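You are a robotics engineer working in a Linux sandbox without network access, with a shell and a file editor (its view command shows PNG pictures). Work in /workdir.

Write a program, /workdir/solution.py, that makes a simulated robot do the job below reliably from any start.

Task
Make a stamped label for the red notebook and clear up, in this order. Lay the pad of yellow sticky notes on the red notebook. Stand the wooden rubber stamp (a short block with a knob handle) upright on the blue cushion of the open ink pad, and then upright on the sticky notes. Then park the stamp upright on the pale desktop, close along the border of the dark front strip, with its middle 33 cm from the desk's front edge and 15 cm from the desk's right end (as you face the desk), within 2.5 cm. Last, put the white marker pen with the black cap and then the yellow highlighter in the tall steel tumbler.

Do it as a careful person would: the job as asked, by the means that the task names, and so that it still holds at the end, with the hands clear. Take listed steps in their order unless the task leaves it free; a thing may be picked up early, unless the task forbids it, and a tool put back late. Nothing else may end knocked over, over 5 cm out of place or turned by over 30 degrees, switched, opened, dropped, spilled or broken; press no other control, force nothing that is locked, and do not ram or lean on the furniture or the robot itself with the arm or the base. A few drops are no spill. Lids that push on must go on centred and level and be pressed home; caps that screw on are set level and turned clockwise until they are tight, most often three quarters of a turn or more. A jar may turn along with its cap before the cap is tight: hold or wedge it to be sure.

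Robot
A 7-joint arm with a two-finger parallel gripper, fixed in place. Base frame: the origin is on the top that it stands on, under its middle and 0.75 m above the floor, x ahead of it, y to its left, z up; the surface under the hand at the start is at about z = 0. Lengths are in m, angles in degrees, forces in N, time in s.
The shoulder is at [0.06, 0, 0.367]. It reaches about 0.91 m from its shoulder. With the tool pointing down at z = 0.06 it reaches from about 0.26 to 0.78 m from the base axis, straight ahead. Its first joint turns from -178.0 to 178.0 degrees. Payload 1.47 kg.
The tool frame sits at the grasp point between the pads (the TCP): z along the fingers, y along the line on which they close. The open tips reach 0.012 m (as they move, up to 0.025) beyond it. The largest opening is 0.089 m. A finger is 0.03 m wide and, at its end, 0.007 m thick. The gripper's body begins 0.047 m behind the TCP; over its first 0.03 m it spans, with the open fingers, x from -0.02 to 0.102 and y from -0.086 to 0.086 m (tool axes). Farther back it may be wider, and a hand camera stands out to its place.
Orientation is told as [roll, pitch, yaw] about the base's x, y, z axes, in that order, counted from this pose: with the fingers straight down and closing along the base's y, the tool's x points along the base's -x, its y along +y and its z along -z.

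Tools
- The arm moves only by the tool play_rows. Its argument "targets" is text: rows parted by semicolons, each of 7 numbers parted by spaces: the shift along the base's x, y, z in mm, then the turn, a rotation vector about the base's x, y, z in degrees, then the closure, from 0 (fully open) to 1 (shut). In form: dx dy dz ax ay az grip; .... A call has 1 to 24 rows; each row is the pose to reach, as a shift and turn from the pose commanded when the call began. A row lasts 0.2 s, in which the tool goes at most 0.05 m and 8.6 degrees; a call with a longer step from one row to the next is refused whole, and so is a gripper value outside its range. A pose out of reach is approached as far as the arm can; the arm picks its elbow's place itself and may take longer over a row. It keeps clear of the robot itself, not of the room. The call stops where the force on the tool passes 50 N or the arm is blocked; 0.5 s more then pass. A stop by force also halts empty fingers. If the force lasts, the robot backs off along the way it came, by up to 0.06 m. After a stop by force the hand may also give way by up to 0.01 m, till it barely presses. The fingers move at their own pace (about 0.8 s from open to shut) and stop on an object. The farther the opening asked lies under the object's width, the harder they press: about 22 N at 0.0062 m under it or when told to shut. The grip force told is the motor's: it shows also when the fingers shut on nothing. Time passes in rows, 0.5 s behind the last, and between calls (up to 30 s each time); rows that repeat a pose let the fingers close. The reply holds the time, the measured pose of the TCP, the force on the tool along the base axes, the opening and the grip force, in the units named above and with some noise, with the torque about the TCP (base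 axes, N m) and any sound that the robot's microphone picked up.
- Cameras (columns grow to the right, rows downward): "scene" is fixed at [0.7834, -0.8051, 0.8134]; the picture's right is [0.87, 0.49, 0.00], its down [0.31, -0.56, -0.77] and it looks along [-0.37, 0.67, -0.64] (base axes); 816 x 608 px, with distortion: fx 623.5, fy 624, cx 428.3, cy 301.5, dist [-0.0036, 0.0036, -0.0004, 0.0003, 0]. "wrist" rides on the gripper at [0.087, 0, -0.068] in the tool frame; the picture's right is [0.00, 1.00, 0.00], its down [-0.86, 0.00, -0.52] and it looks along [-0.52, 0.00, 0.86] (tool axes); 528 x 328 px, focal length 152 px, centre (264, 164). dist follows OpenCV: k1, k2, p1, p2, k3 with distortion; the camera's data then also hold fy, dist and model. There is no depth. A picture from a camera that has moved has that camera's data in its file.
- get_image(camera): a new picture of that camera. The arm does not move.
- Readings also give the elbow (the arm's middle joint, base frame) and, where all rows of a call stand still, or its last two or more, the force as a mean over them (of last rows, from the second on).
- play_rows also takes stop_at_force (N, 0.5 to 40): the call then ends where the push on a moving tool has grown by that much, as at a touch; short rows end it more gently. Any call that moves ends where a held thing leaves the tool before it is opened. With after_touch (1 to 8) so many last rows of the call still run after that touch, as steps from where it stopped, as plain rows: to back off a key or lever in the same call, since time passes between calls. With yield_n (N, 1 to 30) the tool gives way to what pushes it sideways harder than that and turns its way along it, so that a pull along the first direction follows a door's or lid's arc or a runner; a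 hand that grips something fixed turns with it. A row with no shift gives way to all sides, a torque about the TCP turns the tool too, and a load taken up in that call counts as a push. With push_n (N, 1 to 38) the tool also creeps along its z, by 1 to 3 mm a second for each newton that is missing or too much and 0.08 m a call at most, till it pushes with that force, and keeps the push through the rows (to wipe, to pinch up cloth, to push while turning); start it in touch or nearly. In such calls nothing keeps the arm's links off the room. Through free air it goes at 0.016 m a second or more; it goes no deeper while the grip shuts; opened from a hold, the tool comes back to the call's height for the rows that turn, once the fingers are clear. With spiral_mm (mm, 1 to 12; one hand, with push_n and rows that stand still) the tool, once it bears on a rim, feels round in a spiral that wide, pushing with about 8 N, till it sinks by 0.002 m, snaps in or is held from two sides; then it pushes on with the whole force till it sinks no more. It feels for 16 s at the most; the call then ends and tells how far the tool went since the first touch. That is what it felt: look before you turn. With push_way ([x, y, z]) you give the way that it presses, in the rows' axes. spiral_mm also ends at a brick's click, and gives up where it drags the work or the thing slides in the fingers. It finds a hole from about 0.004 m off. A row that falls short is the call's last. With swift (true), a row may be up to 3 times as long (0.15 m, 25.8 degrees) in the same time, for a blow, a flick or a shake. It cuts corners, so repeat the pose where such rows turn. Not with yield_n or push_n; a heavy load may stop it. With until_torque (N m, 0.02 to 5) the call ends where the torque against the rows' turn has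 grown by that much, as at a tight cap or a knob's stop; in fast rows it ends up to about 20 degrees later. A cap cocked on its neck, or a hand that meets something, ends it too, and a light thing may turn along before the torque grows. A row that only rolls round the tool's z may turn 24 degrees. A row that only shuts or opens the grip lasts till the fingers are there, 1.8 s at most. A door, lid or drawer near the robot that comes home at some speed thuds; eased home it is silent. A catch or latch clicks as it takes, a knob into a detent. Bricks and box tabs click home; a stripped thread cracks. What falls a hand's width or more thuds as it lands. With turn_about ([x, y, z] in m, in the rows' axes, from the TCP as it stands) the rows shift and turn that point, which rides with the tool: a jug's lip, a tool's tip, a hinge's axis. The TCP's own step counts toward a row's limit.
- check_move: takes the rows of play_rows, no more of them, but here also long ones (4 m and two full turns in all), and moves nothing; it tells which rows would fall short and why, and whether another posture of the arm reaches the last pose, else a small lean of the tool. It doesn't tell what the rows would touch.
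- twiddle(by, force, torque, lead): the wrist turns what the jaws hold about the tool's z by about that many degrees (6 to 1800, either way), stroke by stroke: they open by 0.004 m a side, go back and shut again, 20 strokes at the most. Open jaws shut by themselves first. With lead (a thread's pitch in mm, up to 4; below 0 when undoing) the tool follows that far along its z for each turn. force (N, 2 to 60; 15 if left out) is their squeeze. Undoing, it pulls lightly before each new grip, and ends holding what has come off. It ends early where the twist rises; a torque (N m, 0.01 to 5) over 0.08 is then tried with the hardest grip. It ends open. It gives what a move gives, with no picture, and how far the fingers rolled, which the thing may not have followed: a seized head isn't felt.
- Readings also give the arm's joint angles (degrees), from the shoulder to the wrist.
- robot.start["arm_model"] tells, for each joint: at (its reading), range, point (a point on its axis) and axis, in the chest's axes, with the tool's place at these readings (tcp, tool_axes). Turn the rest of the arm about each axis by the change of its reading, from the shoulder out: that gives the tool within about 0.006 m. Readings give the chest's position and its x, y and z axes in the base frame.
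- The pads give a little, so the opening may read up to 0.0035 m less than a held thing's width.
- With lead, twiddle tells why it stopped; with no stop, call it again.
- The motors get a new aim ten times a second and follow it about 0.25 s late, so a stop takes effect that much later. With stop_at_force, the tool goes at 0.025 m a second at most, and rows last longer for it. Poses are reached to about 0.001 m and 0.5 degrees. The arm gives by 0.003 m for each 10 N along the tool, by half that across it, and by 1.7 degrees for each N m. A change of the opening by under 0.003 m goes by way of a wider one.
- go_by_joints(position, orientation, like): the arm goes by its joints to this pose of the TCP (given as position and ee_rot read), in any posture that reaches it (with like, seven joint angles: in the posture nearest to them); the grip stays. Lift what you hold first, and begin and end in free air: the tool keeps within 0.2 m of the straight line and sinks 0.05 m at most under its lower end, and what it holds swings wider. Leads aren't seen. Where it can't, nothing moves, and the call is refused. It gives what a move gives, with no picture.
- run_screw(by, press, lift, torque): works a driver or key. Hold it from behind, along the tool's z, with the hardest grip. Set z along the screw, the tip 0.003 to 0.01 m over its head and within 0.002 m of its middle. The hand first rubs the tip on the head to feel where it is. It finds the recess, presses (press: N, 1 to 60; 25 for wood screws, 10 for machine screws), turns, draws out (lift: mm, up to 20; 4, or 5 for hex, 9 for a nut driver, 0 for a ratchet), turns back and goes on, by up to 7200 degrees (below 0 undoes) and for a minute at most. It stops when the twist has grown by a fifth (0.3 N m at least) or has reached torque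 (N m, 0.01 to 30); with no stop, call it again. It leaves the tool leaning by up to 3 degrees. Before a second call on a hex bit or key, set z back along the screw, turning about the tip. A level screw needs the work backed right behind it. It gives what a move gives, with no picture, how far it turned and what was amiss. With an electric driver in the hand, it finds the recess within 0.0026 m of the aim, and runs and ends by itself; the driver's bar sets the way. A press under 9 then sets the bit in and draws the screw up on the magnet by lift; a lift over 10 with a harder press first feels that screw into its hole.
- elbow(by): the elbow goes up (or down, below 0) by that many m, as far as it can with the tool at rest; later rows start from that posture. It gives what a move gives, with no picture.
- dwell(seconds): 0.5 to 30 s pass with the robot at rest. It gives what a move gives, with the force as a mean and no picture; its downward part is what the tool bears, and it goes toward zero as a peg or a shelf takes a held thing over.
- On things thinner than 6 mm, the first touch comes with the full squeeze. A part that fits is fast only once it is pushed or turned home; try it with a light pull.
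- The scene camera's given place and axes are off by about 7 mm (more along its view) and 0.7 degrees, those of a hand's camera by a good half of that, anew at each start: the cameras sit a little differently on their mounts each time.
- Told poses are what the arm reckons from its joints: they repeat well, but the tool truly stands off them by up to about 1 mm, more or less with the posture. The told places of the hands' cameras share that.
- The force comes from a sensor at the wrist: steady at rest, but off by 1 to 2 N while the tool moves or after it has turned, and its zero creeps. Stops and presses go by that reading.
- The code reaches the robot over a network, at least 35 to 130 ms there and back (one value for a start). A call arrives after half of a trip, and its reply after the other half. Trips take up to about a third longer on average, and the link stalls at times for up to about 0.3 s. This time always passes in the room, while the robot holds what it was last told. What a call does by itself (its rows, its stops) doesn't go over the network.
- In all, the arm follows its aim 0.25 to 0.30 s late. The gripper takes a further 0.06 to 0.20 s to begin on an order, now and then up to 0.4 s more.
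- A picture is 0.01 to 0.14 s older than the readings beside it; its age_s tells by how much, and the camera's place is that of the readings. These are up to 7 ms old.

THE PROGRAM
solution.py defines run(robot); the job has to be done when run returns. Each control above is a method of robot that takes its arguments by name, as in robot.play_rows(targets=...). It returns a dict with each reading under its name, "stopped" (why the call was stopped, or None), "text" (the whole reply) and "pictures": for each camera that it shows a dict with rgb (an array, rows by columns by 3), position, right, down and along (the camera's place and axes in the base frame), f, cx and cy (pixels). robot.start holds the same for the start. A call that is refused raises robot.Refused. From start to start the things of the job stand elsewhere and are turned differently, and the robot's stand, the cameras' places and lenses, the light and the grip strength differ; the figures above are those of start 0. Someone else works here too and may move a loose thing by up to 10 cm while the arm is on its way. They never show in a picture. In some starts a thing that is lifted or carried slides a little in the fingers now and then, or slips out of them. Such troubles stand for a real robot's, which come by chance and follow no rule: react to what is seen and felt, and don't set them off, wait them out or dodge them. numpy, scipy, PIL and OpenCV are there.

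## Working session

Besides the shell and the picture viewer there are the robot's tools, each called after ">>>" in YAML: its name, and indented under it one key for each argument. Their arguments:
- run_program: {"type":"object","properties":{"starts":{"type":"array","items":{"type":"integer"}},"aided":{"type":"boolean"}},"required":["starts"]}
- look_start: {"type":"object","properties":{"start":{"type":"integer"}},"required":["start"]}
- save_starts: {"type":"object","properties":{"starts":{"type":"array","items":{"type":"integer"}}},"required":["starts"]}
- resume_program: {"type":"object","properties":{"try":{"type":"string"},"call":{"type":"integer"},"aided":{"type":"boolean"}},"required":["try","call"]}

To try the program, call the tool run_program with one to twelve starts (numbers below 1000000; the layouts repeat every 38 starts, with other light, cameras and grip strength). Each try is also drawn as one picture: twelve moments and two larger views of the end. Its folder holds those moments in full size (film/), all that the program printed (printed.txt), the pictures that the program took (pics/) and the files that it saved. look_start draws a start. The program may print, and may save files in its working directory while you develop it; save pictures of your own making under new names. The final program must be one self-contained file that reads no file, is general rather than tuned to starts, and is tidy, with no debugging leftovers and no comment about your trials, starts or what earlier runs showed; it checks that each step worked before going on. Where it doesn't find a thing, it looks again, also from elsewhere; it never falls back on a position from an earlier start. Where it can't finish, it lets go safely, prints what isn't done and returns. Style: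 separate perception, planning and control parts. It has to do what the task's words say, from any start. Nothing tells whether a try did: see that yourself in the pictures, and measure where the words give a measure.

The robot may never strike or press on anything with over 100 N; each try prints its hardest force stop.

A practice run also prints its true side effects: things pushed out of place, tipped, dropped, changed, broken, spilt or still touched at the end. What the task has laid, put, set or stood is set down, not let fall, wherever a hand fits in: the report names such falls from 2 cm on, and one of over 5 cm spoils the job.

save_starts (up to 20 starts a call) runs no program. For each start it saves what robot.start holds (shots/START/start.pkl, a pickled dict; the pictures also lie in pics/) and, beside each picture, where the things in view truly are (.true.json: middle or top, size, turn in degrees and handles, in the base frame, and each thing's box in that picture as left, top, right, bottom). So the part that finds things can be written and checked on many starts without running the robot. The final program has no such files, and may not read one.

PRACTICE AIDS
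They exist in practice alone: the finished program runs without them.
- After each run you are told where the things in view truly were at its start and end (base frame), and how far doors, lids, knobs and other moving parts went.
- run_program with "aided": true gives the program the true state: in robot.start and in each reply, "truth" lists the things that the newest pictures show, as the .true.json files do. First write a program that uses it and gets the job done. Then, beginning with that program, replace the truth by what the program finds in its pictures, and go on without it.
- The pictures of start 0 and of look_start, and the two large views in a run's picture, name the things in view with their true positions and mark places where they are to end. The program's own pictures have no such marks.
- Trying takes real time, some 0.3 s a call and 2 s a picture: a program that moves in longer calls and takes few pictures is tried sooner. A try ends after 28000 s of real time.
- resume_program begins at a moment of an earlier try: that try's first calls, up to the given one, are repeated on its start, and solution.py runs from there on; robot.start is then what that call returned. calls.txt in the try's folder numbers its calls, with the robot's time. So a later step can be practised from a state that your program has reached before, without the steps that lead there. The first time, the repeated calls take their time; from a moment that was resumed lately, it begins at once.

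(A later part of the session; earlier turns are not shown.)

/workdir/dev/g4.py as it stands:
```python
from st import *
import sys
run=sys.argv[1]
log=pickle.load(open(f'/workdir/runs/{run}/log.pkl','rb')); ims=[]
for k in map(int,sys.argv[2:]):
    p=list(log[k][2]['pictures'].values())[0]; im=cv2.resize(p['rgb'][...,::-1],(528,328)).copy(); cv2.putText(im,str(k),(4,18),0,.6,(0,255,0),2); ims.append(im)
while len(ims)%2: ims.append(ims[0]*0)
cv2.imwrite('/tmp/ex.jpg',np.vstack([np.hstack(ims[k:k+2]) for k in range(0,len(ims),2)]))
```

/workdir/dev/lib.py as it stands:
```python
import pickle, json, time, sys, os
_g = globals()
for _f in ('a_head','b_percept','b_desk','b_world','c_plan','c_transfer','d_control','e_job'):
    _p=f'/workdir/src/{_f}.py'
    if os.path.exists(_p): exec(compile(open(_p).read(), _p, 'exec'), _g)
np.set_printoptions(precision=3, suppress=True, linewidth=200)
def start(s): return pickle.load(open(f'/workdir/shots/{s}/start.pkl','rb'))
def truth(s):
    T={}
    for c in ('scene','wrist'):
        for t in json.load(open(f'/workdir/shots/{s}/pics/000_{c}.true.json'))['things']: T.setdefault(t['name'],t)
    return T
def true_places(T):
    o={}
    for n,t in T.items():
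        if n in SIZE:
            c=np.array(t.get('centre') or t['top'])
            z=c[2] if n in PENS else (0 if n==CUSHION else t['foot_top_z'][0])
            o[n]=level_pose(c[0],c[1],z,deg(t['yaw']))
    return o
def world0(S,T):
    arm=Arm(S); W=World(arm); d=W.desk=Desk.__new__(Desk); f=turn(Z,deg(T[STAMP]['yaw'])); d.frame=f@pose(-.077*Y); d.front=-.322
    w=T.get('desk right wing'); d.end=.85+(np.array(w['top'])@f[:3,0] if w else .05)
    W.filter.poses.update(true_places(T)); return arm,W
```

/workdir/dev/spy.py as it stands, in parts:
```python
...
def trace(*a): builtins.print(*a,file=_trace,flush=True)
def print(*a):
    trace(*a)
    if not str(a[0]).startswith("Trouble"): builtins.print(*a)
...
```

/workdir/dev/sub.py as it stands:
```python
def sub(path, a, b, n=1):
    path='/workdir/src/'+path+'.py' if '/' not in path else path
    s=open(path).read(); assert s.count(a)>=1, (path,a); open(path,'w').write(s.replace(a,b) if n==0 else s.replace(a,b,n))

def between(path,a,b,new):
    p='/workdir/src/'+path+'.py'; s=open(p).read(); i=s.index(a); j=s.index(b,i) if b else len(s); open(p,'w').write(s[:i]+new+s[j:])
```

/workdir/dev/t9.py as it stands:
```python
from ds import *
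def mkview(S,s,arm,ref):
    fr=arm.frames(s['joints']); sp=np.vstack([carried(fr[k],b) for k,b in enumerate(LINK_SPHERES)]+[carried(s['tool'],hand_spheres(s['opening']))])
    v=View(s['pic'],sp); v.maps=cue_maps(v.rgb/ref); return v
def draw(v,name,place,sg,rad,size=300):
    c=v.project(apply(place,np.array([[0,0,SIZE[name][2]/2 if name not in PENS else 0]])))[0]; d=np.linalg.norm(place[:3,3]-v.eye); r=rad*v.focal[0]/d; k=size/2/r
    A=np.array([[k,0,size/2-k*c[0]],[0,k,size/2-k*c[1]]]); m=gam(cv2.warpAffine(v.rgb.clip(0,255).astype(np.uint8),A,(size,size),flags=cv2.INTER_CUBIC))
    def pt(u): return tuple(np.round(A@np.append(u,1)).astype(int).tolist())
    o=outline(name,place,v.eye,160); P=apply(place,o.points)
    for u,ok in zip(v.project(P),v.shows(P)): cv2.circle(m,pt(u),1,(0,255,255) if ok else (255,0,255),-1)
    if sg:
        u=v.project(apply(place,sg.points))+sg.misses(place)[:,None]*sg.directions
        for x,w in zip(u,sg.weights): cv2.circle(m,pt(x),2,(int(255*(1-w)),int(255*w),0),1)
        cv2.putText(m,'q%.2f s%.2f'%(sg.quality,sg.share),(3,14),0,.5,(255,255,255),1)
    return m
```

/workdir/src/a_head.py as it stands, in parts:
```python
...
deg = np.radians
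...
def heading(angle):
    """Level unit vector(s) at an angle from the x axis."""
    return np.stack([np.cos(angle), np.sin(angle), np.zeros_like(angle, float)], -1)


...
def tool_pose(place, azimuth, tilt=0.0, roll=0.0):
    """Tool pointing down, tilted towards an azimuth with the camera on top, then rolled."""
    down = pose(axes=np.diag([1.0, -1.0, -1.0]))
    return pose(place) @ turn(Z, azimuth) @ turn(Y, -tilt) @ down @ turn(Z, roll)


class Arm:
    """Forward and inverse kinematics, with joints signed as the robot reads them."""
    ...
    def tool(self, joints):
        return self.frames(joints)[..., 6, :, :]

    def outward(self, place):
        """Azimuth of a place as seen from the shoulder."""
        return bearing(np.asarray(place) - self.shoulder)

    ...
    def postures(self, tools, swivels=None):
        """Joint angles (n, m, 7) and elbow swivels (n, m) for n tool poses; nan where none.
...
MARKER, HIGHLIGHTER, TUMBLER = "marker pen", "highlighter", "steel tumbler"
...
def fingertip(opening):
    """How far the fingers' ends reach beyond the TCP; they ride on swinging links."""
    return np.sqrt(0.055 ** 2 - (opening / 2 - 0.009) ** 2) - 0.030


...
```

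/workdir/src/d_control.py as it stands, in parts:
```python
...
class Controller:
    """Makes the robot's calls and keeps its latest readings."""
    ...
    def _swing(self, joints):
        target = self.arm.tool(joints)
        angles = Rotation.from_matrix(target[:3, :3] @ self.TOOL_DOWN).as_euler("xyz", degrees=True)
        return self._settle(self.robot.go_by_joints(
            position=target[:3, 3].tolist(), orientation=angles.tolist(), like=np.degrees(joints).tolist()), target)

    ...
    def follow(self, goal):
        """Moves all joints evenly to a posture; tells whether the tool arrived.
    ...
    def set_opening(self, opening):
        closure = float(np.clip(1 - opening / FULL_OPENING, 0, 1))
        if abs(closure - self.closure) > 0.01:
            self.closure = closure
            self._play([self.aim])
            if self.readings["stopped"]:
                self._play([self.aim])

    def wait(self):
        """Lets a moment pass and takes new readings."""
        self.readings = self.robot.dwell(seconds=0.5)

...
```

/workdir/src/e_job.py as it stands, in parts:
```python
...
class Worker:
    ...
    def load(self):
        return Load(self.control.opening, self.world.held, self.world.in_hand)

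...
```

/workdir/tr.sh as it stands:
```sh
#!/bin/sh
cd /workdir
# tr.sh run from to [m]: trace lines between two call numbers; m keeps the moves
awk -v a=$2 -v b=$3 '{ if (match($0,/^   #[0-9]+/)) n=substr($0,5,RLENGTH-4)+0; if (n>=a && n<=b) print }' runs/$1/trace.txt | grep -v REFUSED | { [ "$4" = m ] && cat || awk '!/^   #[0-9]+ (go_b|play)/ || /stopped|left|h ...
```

View /tmp/ex.jpg

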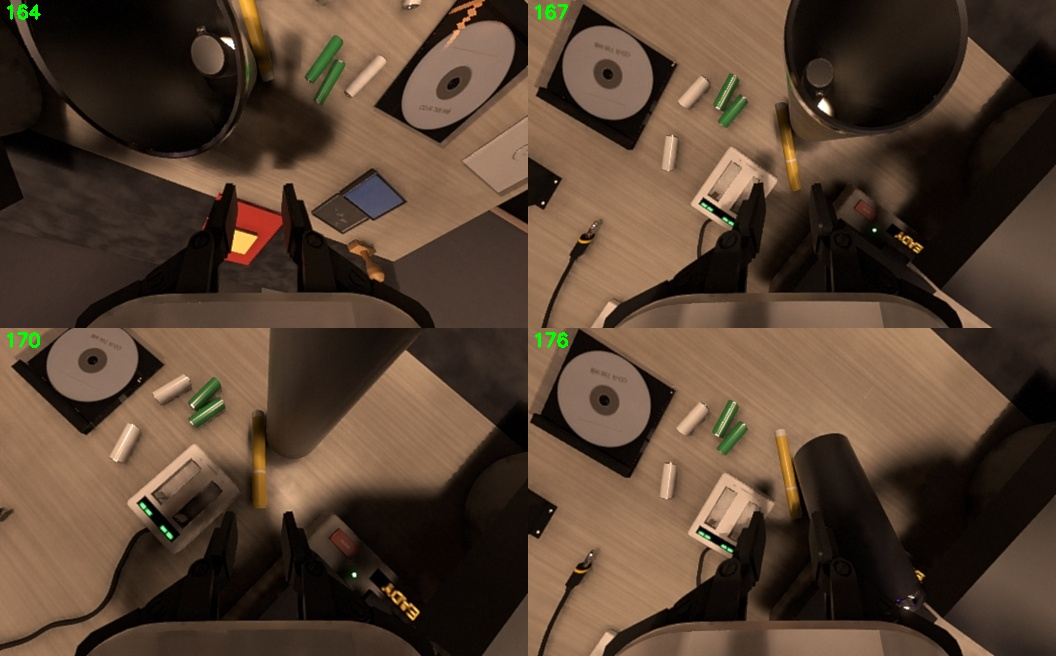

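```bash
cd /workdir && grep -H "MOVED steel" runs/0[123]*/trace.txt | sed 's/runs.//; s/.trace.txt: *//' | cut -c1-140 | tail -20; cd dev; export OMP_NUM_THREADS=1 OPENBLAS_NUM_THREADS=1; cat > g5.py <<'EOF'
from st import *
import glob
rows=[]
for d in sorted(glob.glob('/workdir/runs/03[012]*')+glob.glob('/workdir/runs/02[45678]*')):
    try: log=pickle.load(open(d+'/log.pkl','rb'))
    except Exception: continue
    arm=Arm(log[0][2]); last=None
    for k,(n,kw,r) in enumerate(log):
        if n=='go_by_joints' and log[k-1][0]=='go_by_joints':
            q0,q1=deg(last['joint angles']),deg(r['joint angles']); p=arm.tool(np.linspace(q0,q1,30))[:,:3,3]
            u=p[-1]-p[0]; s=np.clip((p-p[0])@u/max(u@u,1e-9),0,1); dev=np.linalg.norm(p-p[0]-s[:,None]*u,axis=1).max()
            rows.append((dev,min(p[0,2],p[-1,2])-p[:,2].min(),np.degrees(abs(q1-q0)).max(),r['time_s']-last['time_s'],np.linalg.norm(np.diff(p,axis=0),axis=1).sum(),int(d[-20:].split('/')[-1][:3]),int(d.split('start')[1]),k))
        if 'joint angles' in r: last=r
R=np.array(rows); np.set_printoptions(suppress=True,precision=2,linewidth=150); np.save('/tmp/R.npy',R)
exp=.9+np.maximum(R[:,2]/53,R[:,4]/.33); over=R[:,3]-exp
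print(len(R),np.percentile(over,[5,50,95,99]))
print(np.column_stack([R,over])[(over>.6)|(R[:,0]>.17)][:40])
EOF
timeout 550 python3 g5.py
```

```text
025_start112MOVED steel tumbler [0.274 0.162 0.08 ] -132.0 -> [0.273 0.158 0.081] -133.0
025_start112MOVED steel tumbler [0.273 0.158 0.081] -133.0 -> [0.274 0.162 0.08 ] -132.0
027_start47MOVED steel tumbler [0.439 0.114 0.082] 32.0 -> [0.443 0.112 0.08 ] 32.0
032_start164MOVED steel tumbler [0.321 0.138 0.08 ] 140.0 -> [0.255 0.191 0.065] 118.0
032_start164MOVED steel tumbler [0.255 0.191 0.065] 118.0 -> [0.214 0.104 0.036] 68.0
622 [-0.15 -0.    0.68  0.98]
[[  0.02   0.    48.5    2.7    0.33  24.   100.    36.     0.8 ]
 [  0.25   0.02 166.2    4.1    0.7   24.   101.   121.     0.06]
 [  0.14   0.07 119.     3.9    0.55  24.   101.   138.     0.75]
 [  0.01   0.    46.     2.4    0.22  24.    92.    23.     0.63]
 [  0.02   0.    75.3    3.1    0.12  24.    92.   107.     0.78]
 [  0.01   0.    70.2    3.     0.14  24.    93.   137.     0.78]
 [  0.02   0.    38.7    2.5    0.19  24.    94.    35.     0.87]
 [  0.02   0.    52.5    2.6    0.2   24.    94.   116.     0.71]
 [  0.18   0.   157.9    4.2    0.72  24.    96.    75.     0.32]
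 [  0.09   0.   161.6    5.     0.66  24.    96.   101.     1.05]
 [  0.02   0.    31.7    2.3    0.24  25.   104.    25.     0.68]
 [  0.01   0.   106.     3.7    0.2   25.   107.   104.     0.8 ]
 [  0.02   0.    77.9    3.     0.22  25.   110.    84.     0.63]
 [  0.02   0.    73.6    3.1    0.29  25.   112.    25.     0.81]
 [  0.05   0.04  72.4    3.4    0.29  26.   113.   111.     1.13]
 [  0.02   0.    78.9    3.     0.4   26.   116.   140.     0.61]
 [  0.02   0.    49.6    2.5    0.09  26.   116.   297.     0.66]
 [  0.11   0.06  85.3    3.5    0.28  26.   124.   144.     0.99]
 [  0.01   0.    54.5    2.8    0.15  27.    85.    47.     0.87]
 [  0.05   0.   159.     4.8    0.26  27.     9.   182.     0.9 ]
 [  0.02   0.    53.8    2.7    0.28  28.   127.    23.     0.78]
 [  0.     0.     6.2    1.7    0.05  28.   128.   132.     0.65]
 [  0.02   0.    79.9    3.1    0.23  28.   130.   136.     0.69]
 [  0.02   0.02  66.2    3.3    0.14  28.   130.   146.     1.15]
 [  0.01   0.    31.7    2.2    0.15  28.   131.   111.     0.7 ]
 [  0.     0.     7.7    1.8    0.05  28.   131.   112.     0.75]
 [  0.02   0.    37.4    2.3    0.17  28.   132.    35.     0.69]
 [  0.     0.     8.7    1.8    0.08  28.   133.   168.     0.66]
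 [  0.     0.   195.1    5.5    0.07  28.   135.   104.     0.92]
 [  0.03   0.01 200.7    6.2    0.14  30.   144.   123.     1.51]
 [  0.15   0.    78.6    3.1    0.4   31.   150.    75.     0.72]
 [  0.19   0.01  48.3    2.6    0.97  31.   150.    84.    -1.24]
 [  0.     0.    15.1    2.     0.12  31.   150.    85.     0.74]
 [  0.29   0.   175.8    6.7    0.71  32.   158.   130.     2.48]
 [  0.06   0.01  50.7    2.8    0.3   32.   161.    67.     0.94]
 [  0.01   0.    71.1    3.     0.19  32.   161.    68.     0.76]
 [  0.04   0.    89.     3.4    0.4   32.   161.    83.     0.82]
 [  0.06   0.    83.9    3.5    0.25  32.   162.   131.     1.02]
 [  0.23   0.02 151.7    4.6    0.55  32.   164.   175.     0.84]
 [  0.02   0.    53.5    2.7    0.19  32.   167.   180.     0.79]]
```

```bash
cd /workdir && cat src/a_head.py src/d_control.py > solution.py && cat >> solution.py <<'EOF'

def run(robot):
    import pickle
    log=pickle.load(open('/workdir/runs/032_start164/log.pkl','rb'))
    robot.get_image(camera='scene')
    t=robot.dwell(seconds=.5)['time_s']
    for k in (175,168,175,168,175,168,175,168,175):
        r=robot.go_by_joints(**log[k][1])
        print(k,round(r['time_s']-t,1),[(t['centre'],t.get('tilt')) for t in r['truth'] if t['name']==TUMBLER], r['stopped']); t=r['time_s']
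EOF
```

```text
(no output)
```

>>> resume_program:
  try: "032_start164"
  call: 174
  aided: true

```text
start 164: the program ran to its end; ended at 352 s after 11 calls; force stops 0; side effects: vacuum cup tipped; vacuum cup was pushed out of place; picture: runs/035_start164/film.png
truly, at the start (base frame, m): sticky notes middle [0.602, -0.358, 0.005], turned 177.0 degrees; notebook middle [0.458, -0.158, 0.007], turned -178.0 degrees; rubber stamp middle [0.7, -0.126, 0.039], turned 0.0 degrees; ink pad top [0.64, 0.076, 0.014], turned 169.0 degrees; marker pen middle [0.262, 0.003, 0.009], turned -8.0 degrees; steel tumbler middle [0.321, 0.138, 0.08], turned 140.0 degrees; highlighter middle [0.091, -0.21, 0.009], turned -152.0 degrees
truly, at the end (base frame, m): sticky notes middle [0.456, -0.159, 0.018], turned -178.0 degrees; notebook middle [0.458, -0.158, 0.007], turned -178.0 degrees; rubber stamp middle [0.752, -0.059, 0.039], turned 178.0 degrees; ink pad top [0.641, 0.076, 0.014], turned 169.0 degrees; steel tumbler middle [0.22, 0.118, 0.036], turned 79.0 degrees; highlighter middle [0.322, 0.19, 0.008], turned 146.0 degrees; left charger spring contact middle [0.339, 0.304, 0.02], slid to -0.0 (shut 0.0, open 0.004); battery charger middle [0.359, 0.29, 0.012], turned 6.0 degrees; disc write button middle [0.194, 0.2, 0.032], slid to -0.0 (shut 0.0, open 0.002); right charger spring contact middle [0.375, 0.308, 0.02], slid to -0.0 (shut 0.0, open 0.004); rechargeable cell middle [0.417, 0.199, 0.007], turned -6.0 degrees; disc writer lid middle [0.14, 0.293, 0.048], turned to -0.0 degrees (shut 0.0, open 100.0); rechargeable cell middle [0.438, 0.184, 0.007], turned 5.0 degrees; disc writer middle [0.14, 0.286, 0.022], turned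 0.0 degrees; rechargeable cell middle [0.457, 0.3, 0.007], turned 24.0 degrees; rechargeable cell middle [0.473, 0.21, 0.007], turned -9.0 degrees
truly, parts that move: disc write button slides from 0 (shut) to 2 (open) mm: -0 at the start, -0 to -0 on the way, -0 at the end; left charger spring contact slides from 0 (shut) to 4 (open) mm: -0 at the start, -0 to -0 on the way, -0 at the end; disc writer lid turns from 0 (shut) to 100 (open) degrees: -0 at the start, -0 to -0 on the way, -0 at the end; right charger spring contact slides from 0 (shut) to 4 (open) mm: -0 at the start, -0 to -0 on the way, -0 at the end
175 4.7 [([0.321, 0.136, 0.08], 0)] None
168 4.0 [([0.321, 0.136, 0.08], 0)] None
175 4.9 [([0.32, 0.137, 0.08], 0)] None
168 4.7 [([0.32, 0.137, 0.08], 0)] None
175 4.6 [([0.218, 0.11, 0.036], 89)] None
168 4.5 [([0.22, 0.118, 0.036], 89)] None
175 4.5 [([0.22, 0.118, 0.036], 89)] None
168 3.9 [([0.22, 0.118, 0.036], 89)] None
175 5.9 [([0.22, 0.118, 0.036], 89)] None
```

```bash
cd /workdir && cat src/a_head.py src/d_control.py > solution.py && cat >> solution.py <<'EOF'

def run(robot):
    arm=Arm(robot.start); c=Controller(robot,arm); c.set_opening(.036)
    r=robot.get_image(camera='scene'); T=np.array([t['centre'] for t in r['truth'] if t['name']==TUMBLER][0]); az=arm.outward(T); side=heading(az+np.pi/2)
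    def post(p): 
        o,s=arm.postures(tool_pose(p,az)[None],np.zeros(1)); return o[0,np.nanargmin(np.abs(o[0,:,4]))]
    def go(q):
        t=c.readings['time_s']; d=np.degrees(abs(q-c.joints).max())
        try: c._swing(q)
        except robot.Refused as e: c.wait(); return 'refused %.1f '%(c.readings['time_s']-t)+str(e)[:150]
        return '%.0f:%.1f'%(d,c.readings['time_s']-t)
    top=T*(1,1,0)+.16*Z
    c.follow(post(top+.1*Z+.11*side))
    for h in (.06,.04,.03,.02,.012,.006,-.02):
        z=h+fingertip(.036)
        go(post(top+z*Z+.11*side)); print(h,[go(post(top+z*Z+s*.11*side)) for s in (-1,1,-1,1)],[(t['centre'],t.get('tilt')) for t in c.readings['truth'] if t['name']==TUMBLER])
EOF
```

```text
(no output)
```

>>> run_program:
  starts: [160]
  aided: true

```text
start 160: the program ran to its end; ended at 68 s after 38 calls; force stops 0; side effects: vacuum cup tipped; vacuum cup was pushed out of place; picture: runs/036_start160/film.png
truly, at the start (base frame, m): sticky notes middle [0.599, -0.182, 0.005], turned 0.0 degrees; notebook middle [0.562, -0.339, 0.007], turned 89.0 degrees; rubber stamp middle [0.655, -0.09, 0.039], turned 0.0 degrees; ink pad top [0.623, 0.02, 0.014], turned -84.0 degrees; desk right wing top [0.1, 0.02, 0.0], turned 0.0 degrees; marker pen middle [0.342, -0.015, 0.009], turned -140.0 degrees; steel tumbler middle [0.496, 0.079, 0.08], turned 106.0 degrees; highlighter middle [0.304, 0.091, 0.009], turned 157.0 degrees
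truly, at the end (base frame, m): sticky notes middle [0.599, -0.182, 0.005], turned 0.0 degrees; notebook middle [0.562, -0.339, 0.007], turned 89.0 degrees; rubber stamp middle [0.655, -0.09, 0.039], turned 0.0 degrees; ink pad top [0.623, 0.02, 0.014], turned -84.0 degrees; desk right wing top [0.1, 0.02, 0.0], turned 0.0 degrees; marker pen middle [0.342, -0.015, 0.009], turned -140.0 degrees; steel tumbler middle [0.498, -0.023, 0.036], turned -179.0 degrees; highlighter middle [0.304, 0.091, 0.009], turned 157.0 degrees; rechargeable cell middle [0.488, 0.184, 0.007], turned 5.0 degrees; rechargeable cell middle [0.467, 0.199, 0.007], turned -6.0 degrees; rechargeable cell middle [0.523, 0.21, 0.007], turned -9.0 degrees; right charger spring contact middle [0.418, 0.306, 0.02], slid to -0.0 (shut 0.0, open 0.004); rechargeable cell middle [0.507, 0.3, 0.007], turned 24.0 degrees; battery charger middle [0.4, 0.289, 0.012], turned 0.0 degrees; left charger spring contact middle [0.382, 0.306, 0.02], slid to -0.0 (shut 0.0, open 0.004); black disc case lid middle [0.63, 0.26, 0.009], turned to -0.0 degrees (shut 0.0, open 170.0)
truly, parts that move: right charger spring contact slides from 0 (shut) to 4 (open) mm: -0 at the start, -0 to -0 on the way, -0 at the end; left charger spring contact slides from 0 (shut) to 4 (open) mm: -0 at the start, -0 to -0 on the way, -0 at the end; black disc case lid turns from 0 (shut) to 170 (open) degrees: -0 at the start, -0 to -0 on the way, -0 at the end
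0.06 ['29:2.2', '28:2.2', '29:2.2', '28:2.3'] [([0.496, 0.079, 0.08], 0)]
0.04 ['28:2.2', '28:1.4', '29:1.5', '28:1.6'] [([0.496, 0.079, 0.08], 0)]
0.03 ['28:2.2', '28:1.4', '28:1.6', '28:1.5'] [([0.496, 0.079, 0.08], 0)]
0.02 ['28:2.2', '28:2.2', '28:2.2', '28:1.4'] [([0.496, 0.079, 0.08], 0)]
0.012 ['28:2.2', '28:2.2', '28:1.4', '28:1.5'] [([0.496, 0.079, 0.08], 0)]
0.006 ['28:1.5', '28:2.2', '28:1.4', '29:1.4'] [([0.496, 0.079, 0.08], 0)]
-0.02 ['28:1.5', '28:2.2', '28:2.2', '28:2.2'] [([0.498, -0.023, 0.036], 89)]
```

```bash
cd /workdir && cat src/a_head.py src/d_control.py > solution.py && cat >> solution.py <<'EOF'

def run(robot):
    import pickle
    log=pickle.load(open('/workdir/runs/032_start164/log.pkl','rb')); arm=Arm(log[0][2])
    robot.get_image(camera='scene'); robot.start=robot.dwell(seconds=.5)
    c=Controller(robot,arm)
    for k in (175,168)*8:
        ts=[]
        for q in np.linspace(c.joints,deg(log[k][1]['like']),3)[1:]:
            t=c.readings['time_s']; c._swing(q); ts.append(round(c.readings['time_s']-t,1))
        print(k,ts,[t['centre'] for t in c.readings['truth'] if t['name']==TUMBLER][0],end=' | ')
EOF
ls runs/035_start164/film
```

```text
00_308s.png
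01_308s.png
02_310s.png
03_310s.png
04_310s.png
05_329s.png
06_329s.png
07_347s.png
08_347s.png
09_347s.png
10_352s.png
11_352s.png
```

>>> resume_program:
  try: "032_start164"
  call: 174
  aided: true

```text
start 164: the program ran to its end; ended at 385 s after 34 calls; force stops 0; side effects: none; picture: runs/037_start164/film.png
truly, at the start (base frame, m): sticky notes middle [0.602, -0.358, 0.005], turned 177.0 degrees; notebook middle [0.458, -0.158, 0.007], turned -178.0 degrees; rubber stamp middle [0.7, -0.126, 0.039], turned 0.0 degrees; ink pad top [0.64, 0.076, 0.014], turned 169.0 degrees; marker pen middle [0.262, 0.003, 0.009], turned -8.0 degrees; steel tumbler middle [0.321, 0.138, 0.08], turned 140.0 degrees; highlighter middle [0.091, -0.21, 0.009], turned -152.0 degrees
truly, at the end (base frame, m): sticky notes middle [0.456, -0.159, 0.018], turned -178.0 degrees; notebook middle [0.458, -0.158, 0.007], turned -178.0 degrees; rubber stamp middle [0.752, -0.059, 0.039], turned 178.0 degrees; ink pad top [0.641, 0.076, 0.014], turned 169.0 degrees; marker pen middle [0.334, 0.151, 0.072], turned -127.0 degrees; steel tumbler middle [0.321, 0.138, 0.08], turned 140.0 degrees; highlighter middle [0.371, 0.153, 0.061], turned 109.0 degrees; disc write button middle [0.194, 0.2, 0.032], slid to -0.0 (shut 0.0, open 0.002); left charger spring contact middle [0.339, 0.304, 0.02], slid to -0.0 (shut 0.0, open 0.004); disc writer lid middle [0.14, 0.293, 0.048], turned to -0.0 degrees (shut 0.0, open 100.0); battery charger middle [0.359, 0.29, 0.012], turned 6.0 degrees; right charger spring contact middle [0.375, 0.308, 0.02], slid to -0.0 (shut 0.0, open 0.004); disc writer middle [0.14, 0.286, 0.022], turned 0.0 degrees;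 rechargeable cell middle [0.417, 0.199, 0.007], turned -6.0 degrees; rechargeable cell middle [0.438, 0.184, 0.007], turned 5.0 degrees; rechargeable cell middle [0.457, 0.3, 0.007], turned 24.0 degrees
truly, parts that move: disc write button slides from 0 (shut) to 2 (open) mm: -0 at the start, -0 to -0 on the way, -0 at the end; left charger spring contact slides from 0 (shut) to 4 (open) mm: -0 at the start, -0 to -0 on the way, -0 at the end; disc writer lid turns from 0 (shut) to 100 (open) degrees: -0 at the start, -0 to -0 on the way, -0 at the end; right charger spring contact slides from 0 (shut) to 4 (open) mm: -0 at the start, -0 to -0 on the way, -0 at the end
175 [2.3, 2.3] [0.321, 0.138, 0.08] | 168 [2.5, 2.3] [0.321, 0.138, 0.08] | 175 [2.3, 2.3] [0.321, 0.138, 0.08] | 168 [2.4, 2.3] [0.321, 0.138, 0.08] | 175 [2.4, 2.4] [0.321, 0.138, 0.08] | 168 [2.3, 2.3] [0.321, 0.138, 0.08] | 175 [2.3, 2.3] [0.321, 0.138, 0.08] | 168 [2.4, 2.3] [0.321, 0.138, 0.08] | 175 [2.3, 2.3] [0.321, 0.138, 0.08] | 168 [2.3, 2.3] [0.321, 0.138, 0.08] | 175 [2.4, 2.3] [0.321, 0.138, 0.08] | 168 [2.3, 2.3] [0.321, 0.138, 0.08] | 175 [2.3, 2.4] [0.321, 0.138, 0.08] | 168 [2.4, 2.3] [0.321, 0.138, 0.08] | 175 [2.3, 2.4] [0.321, 0.138, 0.08] | 168 [2.3, 2.3] [0.321, 0.138, 0.08] |
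```

```bash
cd /workdir/dev && cat > /tmp/ed.py <<'EOF'
from sub import *
between('d_control','    def follow(self, goal):','                try:','''    def _is_plain(self, path):
        """Whether the tool keeps near its straight line along some postures, and hardly sinks under its ends."""
        places = self.arm.tool(path)[:, :3, 3]
        bow = np.linalg.norm(places - np.linspace(places[0], places[-1], len(places)), axis=1).max()
        return bow < 0.12 and places[:, 2].min() > places[[0, -1], 2].min() - 0.03

    def follow(self, goal):
        """Moves all joints evenly to a posture; tells whether the tool arrived.

        The move is made in plain pieces, since on others the robot takes ways of its own that ignore loose things.
        It refuses joint moves close to the furniture; there, rows trace the same way.
        """
        count = int(np.abs(goal - self.joints).max() / deg(12)) + 2
        path, done = np.linspace(self.joints, goal, count + 1), 0
        while done < count:
            ends = [end for end in range(done + 1, count + 1) if self._is_plain(path[done:end + 1])]
            for end in sorted({ends[0], ends[len(ends) // 2], *ends[-2:]}, reverse=True):
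''')
EOF
PYTHONPATH=. python3 /tmp/ed.py; export OMP_NUM_THREADS=1; python3 g4.py 032_start159 73 85 88 91; sed -n 1,305p ../src/c_transfer.py
```

```text
GROUND_GAP = 0.0013


def pinch(spot, azimuth, tilt, flip, width, depth):
    """Tool pose whose fingers, tilted along a low thing, reach a depth below a spot on it."""
    corner = np.clip(tilt / deg(25), -1, 1) * FINGER_HALF_WIDTH
    ahead = fingertip(width) * np.sin(tilt) - corner * np.cos(tilt)
    drop = fingertip(width) * np.cos(tilt) + FINGER_HALF_WIDTH * abs(np.sin(tilt))
    return tool_pose(spot - ahead * heading(azimuth) + (drop - depth) * Z, azimuth, tilt, flip)


def lying_frame(origin, axis):
    """Frame whose x runs along an axis and whose y is level."""
    across = unit(np.cross(Z, axis))
    return pose(origin, np.column_stack([axis, across, np.cross(axis, across)]))


def notes_grips(place):
    for azimuth, tilt, back in itertools.product(
            deg([0, 90, 180, 270]), deg([-12, 0, 12, 24, 34, 42, 50, 56]), (0, 0.014, 0.026)):
        tool = pinch(-back * heading(azimuth), azimuth, tilt, 0, HELD_WIDTH[NOTES], -GROUND_GAP)
        yield place @ tool, 0.6 * abs(tilt) + 25 * back + 2000 * back ** 2


def standing_grips(place):
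    knob = apply(place, KNOB_HEIGHT * Z[None])[0]
    for azimuth, tilt, deep in itertools.product(deg(np.arange(0, 360, 15)), deg([0, 15, 30, 45, 58]), (0.006, 0.016)):
        yield tool_pose(knob, azimuth, tilt) @ pose(-deep * Z), 0.5 * tilt + 100 * (deep - 0.006)


def clear_of(spheres, openings, found):
    """Those of some grips whose hand keeps off some spheres as it closes."""
    hand = np.vstack([hand_spheres(opening) for opening in openings])
    return [(tool, cost) for tool, cost in found if mutual_gap(carried(tool, hand), spheres) > -0.002]


def knob_grips(place, opening):
    """Grips on a fallen stamp's knob."""
    knob, width = apply(place, KNOB_HEIGHT * Z[None])[0], HELD_WIDTH[STAMP]
    found = [(pinch(knob, bearing(-place[:3, 2]) + skew, tilt, flip, width, depth),
              abs(tilt - deg(45)) + 2 * abs(skew) + 300 * (0.012 - depth))
             for skew, tilt, flip, depth in itertools.product(
                 deg([0, -20, 20]), deg([-20, 0, 20, 32, 45, 58]), (0, np.pi), (0.012, 0.008))]
    return clear_of(carried(place, thing_spheres(STAMP)[:-2]), (opening, width), found)


def block_grips(place, axis, opening):
    """Grips on a fallen stamp's block, across one of its axes."""
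    half, found = np.divide(BLOCK, 2), []
    top = apply(place, half[2] * Z[None])[0] + np.abs(place[2, :3]) @ half * Z
    for side, skew, tilt, back, depth in itertools.product(
            deg([90, -90]), deg([0, -18, 18]), deg([0, 20, 35, 48, 58]), (0, 0.75), (0.022, 0.012)):
        way = heading(bearing(place[:3, axis]) + side)
        spot = top - back * (np.abs(way @ place[:3, :3]) @ half) * way
        found.append((pinch(spot, bearing(way) + skew, tilt, 0, BLOCK[axis], depth),
                      tilt + 5 * abs(skew) + back + 100 * (0.022 - depth)))
    return clear_of(carried(place, thing_spheres(STAMP)[-2:]), (opening, BLOCK[axis]), found)


def pen_grips(name, place, opening, skews):
    """Grips near the ends; a skewed one swings the pen round as the fingers close."""
    length, width, _ = SIZE[name]
    for end, inset, tilt, flip, lean, skew in itertools.product(
            (1, -1), (0.012, 0.017, 0.04), deg([-20, 0, 15, 30, 38, 45, 55, 63]), (0, np.pi), deg([0, -12, 12]), skews):
        along = end * place[:3, 0]
        depth = width / 2 - GROUND_GAP - (opening / 2 + 0.003) * abs(np.sin(lean))
        frame = lying_frame(place[:3, 3] + (length / 2 - inset) * along, -along) @ turn(Z, skew) @ turn(X, lean)
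        yield (frame @ pinch(np.zeros(3), 0.0, tilt, flip, width, depth),
               10 * abs(lean) + abs(tilt - deg(30)) + 0.4 * flip + 2 * (inset < 0.015) + 5 * abs(skew))


def grips(name, place):
    """Ways of taking a thing, the plainest first: the fingers' opening before and after, tool poses and costs."""
    opening, width = OPEN_WIDTH[name], HELD_WIDTH[name]
    if name in PENS:
        ways = [(opening, width, list(pen_grips(name, place, opening, deg(skews))))
                for opening, skews in ((opening, [0]), (0.042, [-14, 14]), (0.05, [-28, 28]), (0.06, [-40, 40]))]
    elif name == NOTES:
        ways = [(opening, width, list(notes_grips(place)))]
    elif place[2, 2] > np.cos(deg(40)):
        ways = [(opening, width, list(standing_grips(place)))]
    else:
        ways = [(0.052, width, knob_grips(place, 0.052))]
        ways += [(BLOCK[axis] + 0.028, BLOCK[axis], block_grips(place, axis, BLOCK[axis] + 0.028))
                 for axis in (1, 0, 2) if abs(place[2, axis]) < 0.4]
    return [(opening, width, *map(np.array, zip(*found))) for opening, width, found in ways if found]


def pressing_spots(name, place, out):
    """Points on a thing's top at which a fingertip can drag it."""
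    length, width, height = SIZE[name]
    if name == NOTES:
        return [place[:3, 3] + height * Z - back * heading(out) for back in (0.012, 0.024)]
    if name in PENS:
        return [place[:3, 3] + width / 2 * Z + part * length * place[:3, 0] for part in (-0.42, -0.25, 0.25, 0.42)]
    return [apply(place, BLOCK_HEIGHT / 2 * Z[None])[0] + width / 2 * Z] if abs(place[2, 1]) > 0.9 else []


@dataclass
class Spot:
    """Goal for a thing that is set down on another one (base) or on the desk (no base).

    It is aimed at the offset, or up to the slack beside it, and counts within the tolerance.
    Alignment is the cost of a turn away from the offset's, or from whole periods on.
    """
    base: str
    offset: np.ndarray
    slack: float
    tolerance: float
    period: float = np.pi
    alignment: float = 0.05

    @property
    def support(self):
        return self.base

    def frame(self, places):
        return places[self.base] @ self.offset if self.base else self.offset

    def poses(self, places, load):
        """For each turn, the two poses that are least off the aim and least close to other things."""
        frame, turns, swings = self.frame(places), deg(np.arange(0, 360, 10)), deg(np.arange(-180, 180, 45))
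        shifts = np.vstack([np.zeros(3), self.slack * heading(bearing(-frame[:3, 3]) + swings)])
        poses = np.array([pose(frame[:3, 3]) @ turn(Z, angle) @ pose(axes=frame[:3, :3]) for angle in turns])
        poses = np.array([shifted(poses, shift) for shift in shifts])
        others = [prism for name, place in places.items() if name not in (load.name, self.base)
                  for prism in thing_prisms(name, place)]
        costs = (np.append(0, 1 + 0.1 * np.abs(swings))[:, None]
                 + self.alignment * np.minimum((wrap(turns, self.period) / deg(20)) ** 2, 3)
                 + 4 * shortfall(least_gap(carried(poses, thing_spheres(load.name)), STAND + others), 0.006))
        fingers = carried(np.linalg.inv(load.in_hand), finger_spheres(load.opening))
        if self.base and (fingers[:, 2] - fingers[:, 3]).min() < -0.004:
            costs += np.inf
        best = np.argsort(costs, 0)[:2], np.arange(len(turns))
        return poses[best].reshape(-1, 4, 4), costs[best].ravel()

    def approaches(self, place):
        return [0.05 * Z, 0.025 * Z, 0.016 * Z]

    def holds(self, places, name):
        frame, place = self.frame(places), places[name]
        return np.linalg.norm((place - frame)[:2, 3]) < self.tolerance and place[2, 2] > np.cos(deg(12))


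@dataclass
class Inside:
    """Goal for a pen: in the tumbler as deep as the fingers can follow, its ends off to one side."""
    length: float
    side: float
    lower_offset: float
    upper_offset: float

    base, support = TUMBLER, None
    RIM_GAP = 0.006

    def poses(self, places, load):
        hand, way, length = np.linalg.inv(load.in_hand), heading(self.side), self.length
        stand = (pose(places[TUMBLER][:3, 3] + self.lower_offset * way + TUMBLER_FLOOR * Z)
                 @ turn(np.cross(Z, way), (self.upper_offset - self.lower_offset) / length) @ pose(length / 2 * Z))
        upright = turn(Y, -np.copysign(np.pi / 2, hand[0, 3]))
        poses = np.array([stand @ turn(Z, angle) @ upright for angle in deg(np.arange(0, 360, 15))])
        spheres = carried(poses @ hand, hand_spheres(load.loosened().opening))
        rises, wall = np.arange(0.03, 0.12, 0.003), thing_prisms(TUMBLER, places[TUMBLER])
        barred = np.array([least_gap(spheres + (0, 0, rise, 0), wall) < self.RIM_GAP for rise in rises])
        rise = np.where(barred, rises[:, None] + 0.003, rises[0]).max(0)
        return shifted(poses, rise[:, None] * Z), 20 * rise

    def depth(self, place):
        """How far the pen's lower end is below the rim."""
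        return SIZE[TUMBLER][2] + self.length / 2 - place[2, 3]

    def approaches(self, place):
        return [(self.depth(place) + gap) * Z - self.lower_offset * heading(self.side) for gap in (0.03, 0.015)]

    def takes(self, places, place):
        """Whether a pen at a place hangs into the tumbler."""
        lower_end = place[:3, 3] - np.copysign(self.length / 2, place[2, 0]) * place[:3, 0] - places[TUMBLER][:3, 3]
        return np.hypot(*lower_end[:2]) < SIZE[TUMBLER][0] / 2 + 0.005 and lower_end[2] < SIZE[TUMBLER][2] - 0.03


@dataclass
class Beside:
    """Goal for a pen that serves as a rake: level, beside a far thing (base) and slanting round behind it."""
    base: str
    outward: float

    support = None
    STROKE = 0.09

    def _sideways(self, along, angle):
        """A direction turned from the pen's by an angle, towards the side on which the thing stands."""
        return heading(bearing(along) + np.copysign(angle, wrap(bearing(along) - self.outward)))

    def stroke(self, tool, place):
        """The shift with which a pen at a place draws the thing nearer."""
        along = np.sign((place - tool)[:3, 3] @ place[:3, 0]) * place[:3, 0]
        return self.STROKE * self._sideways(along, deg(110))

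    def poses(self, places, load):
        length, width, _ = SIZE[load.name]
        spheres, poses, costs = carried(places[self.base], thing_spheres(self.base)), [], []
        others = [prism for name, place in places.items() if name not in (load.name, self.base)
                  for prism in thing_prisms(name, place)]
        free_end = -np.sign(np.linalg.inv(load.in_hand)[0, 3])
        for slant in deg(np.outer((1, -1), np.arange(12, 50, 4))).ravel():
            along = heading(self.outward + slant)
            push = self._sideways(along, np.pi / 2)
            first = spheres[np.argmin(spheres[:, :3] @ push - spheres[:, 3])]
            middle = first[:3] - (first[3] + width / 2 + 0.004) * push - (length / 2 - 0.012) * along
            poses.append(level_pose(*middle[:2], width / 2 + 0.003, bearing(free_end * along)))
            track = carried(np.array([pose(part * self.STROKE * push) for part in (0.5, 1)]), spheres)
            costs.append(-10 * abs(slant) if least_gap(track, STAND + others).min() > 0.005 else np.inf)
        return np.array(poses), np.array(costs)

    def approaches(self, place):
        return [0.04 * Z, 0.025 * Z]


class TransferPlanner(Planner):
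    """Chooses how to take a thing so that it can be put where it belongs, and from where to look."""

    GRIP_BATCH = 30

    def _station(self, tool, joints, entries, entry_load, exits, exit_load, prisms):
        entry = self.way_out(joints, entries, entry_load, prisms)
        leave = entry and self.way_out(joints, exits, exit_load, prisms)
        return leave and Station(entry_load.opening, exit_load.opening, tool, joints,
                                 shifted(tool, entry[0]), entry[1], shifted(tool, leave[0]))

    def retreats(self, tool):
        back = -tool[:3, 2]
        return [0.07 * back, 0.07 * unit(back + Z), 0.06 * Z, 0.04 * back]

    def lifts(self, tool):
        away = heading(self.arm.outward(tool[:3, 3]))
        back = unit(-tool[:3, 2] * (1, 1, 0))
        return [0.045 * Z, 0.025 * Z] + [0.02 * Z + reach * way for reach in (0.1, 0.05) for way in (back, away)]

    def _pick(self, load, opening, tool, joints):
        return self._station(tool, joints, self.retreats(tool), Load(opening), self.lifts(tool), load,
                             self.obstacles(load.name))

    def _rate_goal(self, load, goal, now):
        poses, costs = goal.poses(self.world.places(), load)
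        tools = poses @ np.linalg.inv(load.in_hand)
        joints, effort = self.rate(tools, load.loosened(), self.obstacles(load.name, goal.support))
        way = np.nan_to_num(np.linalg.norm((joints - now) * self.JOINT_WEIGHTS, axis=-1))
        return tools, joints, costs + effort + 0.3 * way

    def _put(self, load, goal, tool, joints):
        return self._station(tool, joints, goal.approaches(tool @ load.in_hand), load, self.retreats(tool),
                             Load(load.loosened().opening), self.obstacles(load.name, goal.support))

    def puts(self, load, goal, now, steady=False):
        """Stations for putting a held thing at its goal, best first; steady favours the tool's present turn."""
        tools, joints, costs = self._rate_goal(load, goal, now)
        if steady:
            costs += 10 * Rotation.from_matrix(tools[:, :3, :3] @ self.arm.tool(now)[:3, :3].T).magnitude()
        return filter(None, (self._put(load, goal, tools[k], joints[k]) for k in cheapest(costs, 12)))

    def transfers(self, name, goal):
        """Stations for taking a thing and for putting it at its goal, with their cost; best first."""
        for way in grips(name, self.world.places()[name]):
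            yield from self._transfers(name, goal, *way)

    def _transfers(self, name, goal, opening, width, tools, costs):
        joints, effort = self.rate(tools, Load(opening), self.obstacles(name))
        costs = costs + effort
        waiting, options = list(cheapest(costs, len(costs))), []
        while waiting or options:
            batch, waiting = waiting[:self.GRIP_BATCH], waiting[self.GRIP_BATCH:]
            for k in batch:
                load = Load(width, name, gripped(name, self.world.places()[name], tools[k], width)[0])
                ends, end_joints, end_costs = self._rate_goal(load, goal, joints[k])
                options += [(costs[k] + end_costs[j], k, load, ends[j], end_joints[j]) for j in cheapest(end_costs, 2)]
            options.sort(key=lambda option: option[0])
            while options and (not waiting or options[0][0] < costs[waiting[0]] + 3):
                total, k, load, end, end_joints = options.pop(0)
                pick = self._pick(load, opening, tools[k], joints[k])
                put = pick and self._put(load, goal, end, end_joints)
                if put:
                    yield pick, put, total

    def _awkwardness(self, name, places):
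        """How hard a thing is to get at in some poses: far out, near other things, under the stand or at an edge."""
        spheres, prisms = carried(places, thing_spheres(name)), self.obstacles(name)
        reach = np.linalg.norm((places[..., :3, 3] - self.arm.shoulder)[..., :2], axis=-1)
        return (8 * np.clip(reach - 0.5, 0, None) + 2 * shortfall(least_gap(spheres, prisms), 0.06)
                + 3 * shortfall(least_gap(spheres, [replace(STAND[0], bottom=0)]), 0.12)
                + 3 * shortfall(self.world.desk.inset(spheres[..., :3]).min(-1), 0.08))

    def _turned_round(self, place, spots, costs):
        """The pose, on one of some spots, from which a fallen stamp is stood up most easily."""
        lying = resting_way(STAMP, place)
        level = turn(Z, -bearing(-lying[:3, 2])) @ pose((lying[2, 3] + 0.005) * Z, lying[:3, :3])
        choices = list(itertools.product(cheapest(costs, 40), deg([0, -35, 35])))
        frames = np.array([level_pose(*spots[k], self.arm.outward(spots[k]) + swing) for k, swing in choices])
        grip = pinch(apply(level, KNOB_HEIGHT * Z[None])[0], 0.0, deg(58), 0, HELD_WIDTH[STAMP], 0.004)
        efforts = [self.rate(frames @ grip @ pose(-back * Z), Load(OPEN_WIDTH[STAMP]), self.obstacles(STAMP))[1]
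                   for back in (0, 0.07)]
        totals = np.minimum(sum(efforts), 50) + [costs[k] + abs(swing) for k, swing in choices]
        return frames[totals.argmin()] @ level
```

View /tmp/ex.jpg

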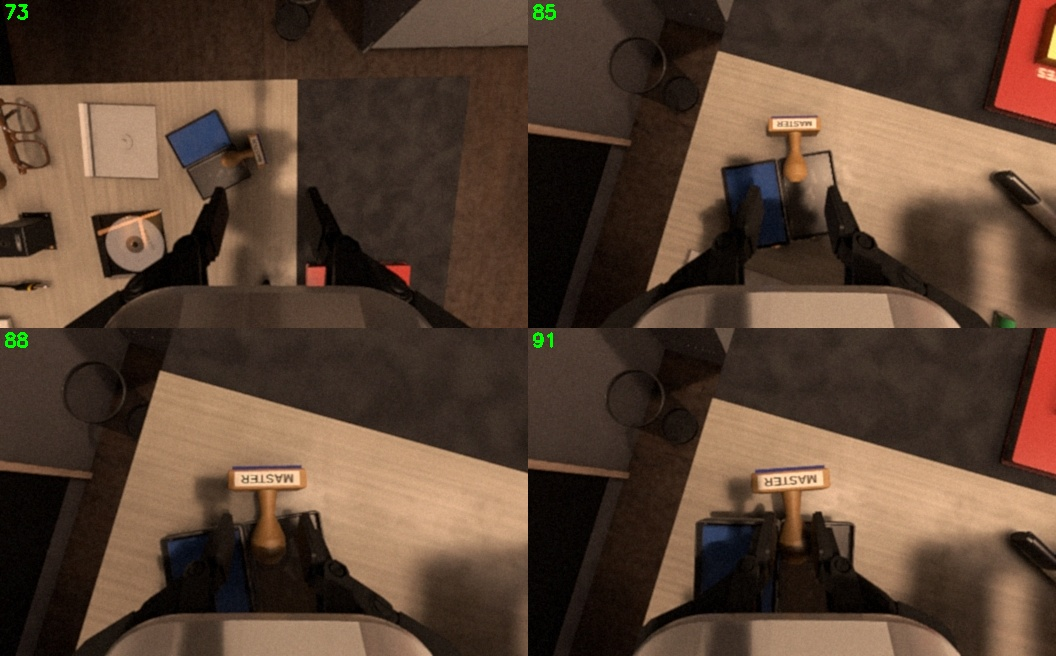

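```bash
cd /workdir && grep -n "#91 look" runs/032_start159/trace.txt | cut -c1-100; python3 - <<'EOF'
import glob,re,collections
C=collections.Counter()
for f in sorted(glob.glob('/workdir/runs/0[23]*/trace.txt')):
    L=open(f).read().split('\n'); step=None; done=False
    for k,l in enumerate(L):
        if l.startswith('STEP'): step=l; done=False
        if step and 'stamp sticky' in step and l.startswith(' bring') and not done:
            done=True; m=re.search(r'seen (\w*)',L[k-1])
            if m: C['in' in re.findall('..',m.group(1))]+=1
print(C)
EOF
cat dev/f1.py; ./tr.sh 032_start158 142 175 | head -50
```

```text
114:   #91 look w 0.5s seen manoru | rubber e[1, -3, -3] y-163/20 t85/89
Counter({True: 66, False: 1})
"""Offline: can a fallen stamp be stood up? f1.py N [layouts]"""
from lib import *
from p1 import goals,desc
from multiprocessing import Pool
def case(s,i):
    S=start(s); T=truth(s); arm,W=world0(S,T); p=W.filter.poses; rng=np.random.default_rng(1000*s+i); G=goals(arm,W)
    p[NOTES]=G[0][1].frame(W.places()); W.handled={NOTES,STAMP}
    pts=[p[STAMP][:3,3].copy()]+[g.frame(W.places())[:3,3] for _,g in G[1:4]]; P=TransferPlanner(arm,W)
    while True:
        k=rng.integers(3); c=pts[k]+np.clip(rng.uniform(-.2,1.3),0,1)*(pts[k+1]-pts[k])+rng.normal(0,.04,3); c[2]=0
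        rest=resting_poses(STAMP)[1+(rng.uniform()<.35)][0]; pl=pose(c)@turn(Z,rng.uniform(0,7))@rest
        sp=carried(pl,thing_spheres(STAMP)); g=W._ground(STAMP,sp[:,:3],.004); gb,gk=g[:6].max(),g[6:].max(); mid=apply(pl,.01*Z[None])[0]
        pl=shifted(pose(mid)@turn(unit(np.cross(pl[:3,2],Z)),(gk-gb)/.055)@pose(-mid)@pl,gb*Z); sp=carried(pl,thing_spheres(STAMP))
        if W.desk.inset(sp[:,:3]).min()<.005: continue
        if least_gap(sp,[q for n,m in W.places().items() if n!=STAMP for q in thing_prisms(n,m)]+STAND)<-.004: continue
        p[STAMP]=pl; return S,arm,W,P,G[1+k][1]
class Fake(Worker):
    def __init__(s,arm,W,P): s.arm,s.world,s.planner=arm,W,P
def one(a):
    s,i=a; S,arm,W,P,goal=case(s,i); p=W.filter.poses; J=Fake(arm,W,P); t0=time.time(); first=p[STAMP].copy(); out=[]; ok=False
    for step in range(5):
        pl=p[STAMP]; q=(P.lookouts(pl[:3,3]+.078*Z,Load(.05),.2) or [deg(S['joint angles'])])[0]
        pick=next((a for a,c in J.picks(STAMP,goal,[]) if P.route(q,a.entry_joints,Load(a.entry_opening),P.obstacles())),None)
        if not pick:
            st=next((a for a in itertools.islice(P.pulls(STAMP),3) if P.route(q,a.entry_joints,Load(0.),P.obstacles())),None)
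            if st: p[STAMP]=shifted(pl,(st.exit-st.tool)[:3,3]*.8); out.append('pull'); continue
            if any(P.rakes(STAMP)): out.append('rake'); ok=True
            else: out.append('STUCK')
            break
        W.take(STAMP,pick.tool,pick.exit_opening); L=Load(pick.exit_opening,STAMP,W.in_hand); q=arm.nearest(pick.exit,pick.joints); put=None
        for n,g in enumerate([goal]+P.asides(STAMP,W.taken_from)):
            put=next((b for b in itertools.islice(P.puts(L,g,q),4) if P.route(q,b.entry_joints,L,P.obstacles())),None)
            if put: break
        if not put: out.append('NOPUT'); break
        out.append('%s/%.0f>%s'%(desc(pick).strip(),1000*pick.exit_opening,'GSL'[n])); W.release(put.tool)
        if n<2: ok=True; break
    return s,i,ok,out,first[:3,3].round(2).tolist(),'end' if abs(first[2,0])>.5 else 'side','knob%.0f'%np.degrees(wrap(bearing(first[:3,2])-arm.outward(first[:3,3]))),round(time.time()-t0)
if __name__=='__main__':
    N=int(sys.argv[1]); L=list(map(int,sys.argv[2:])) or range(38)
    with Pool(2) as pool: R=pool.map(one,[(s,i) for s in L for i in range(N)],1)
    pickle.dump(R,open('/tmp/f1.pkl','wb'))
    import collections; print(collections.Counter((r[2],''.join(o[-1] if '>' in o else o[0] for o in r[3])) for r in R).most_common(), 'max time',max(r[-1] for r in R))
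    for r in R:
        if not r[2]: print(*r)
#142 play t240.7 p[415,47,221] F[-0.1,0.0,-0.9] g88.9/0 q[4,-17,-16,163,83,40,38]  {'heard': 'thud'}
Trouble: the marker pen slipped out of the fingers.
withdraw 
find steel tumbler
adopt marker pen e[-1,0,-1] y81/81 t2/162
#146 look w 1.1s steel  e[-1,0,0] y-4/37 t0/0
changed 0.0000
find marker pen
#148 look w 1.5s marker e[0,0,-3] y82/81 t1/162
approach marker pen
#151 look w 1.1s marker e[0,-1,0] y82/81 t0/162
grasp marker pen
#154 look w 0.9s marker e[0,-1,1] y82/81 t0/162
#157 look w 0.3s marker e[1,-1,0] y81/80 t1/155
bring 
#161 look ws 0.5s marker e[-2,0,1] y27/29 t80/81 | steel  e[0,0,0] y-5/37 t1/0
#165 look w 0.2s marker UNSEEN e[-1,0,0] y25/27 t80/81
let_go 
find steel tumbler
#169 look w 0.1s steel  e[-1,0,0] y-5/37 t1/0
changed 0.0615
STEP highlighter steel tumbler 635
find steel tumbler
#171 look w 0.1s steel  e[-1,0,0] y-5/37 t1/0
find highlighter
#173 look w 0.2s highli e[0,2,2] y96/96 t1/0
approach highlighter
#175 look w 0.2s highli e[-1,1,1] y96/96 t1/0
grasp highlighter
```

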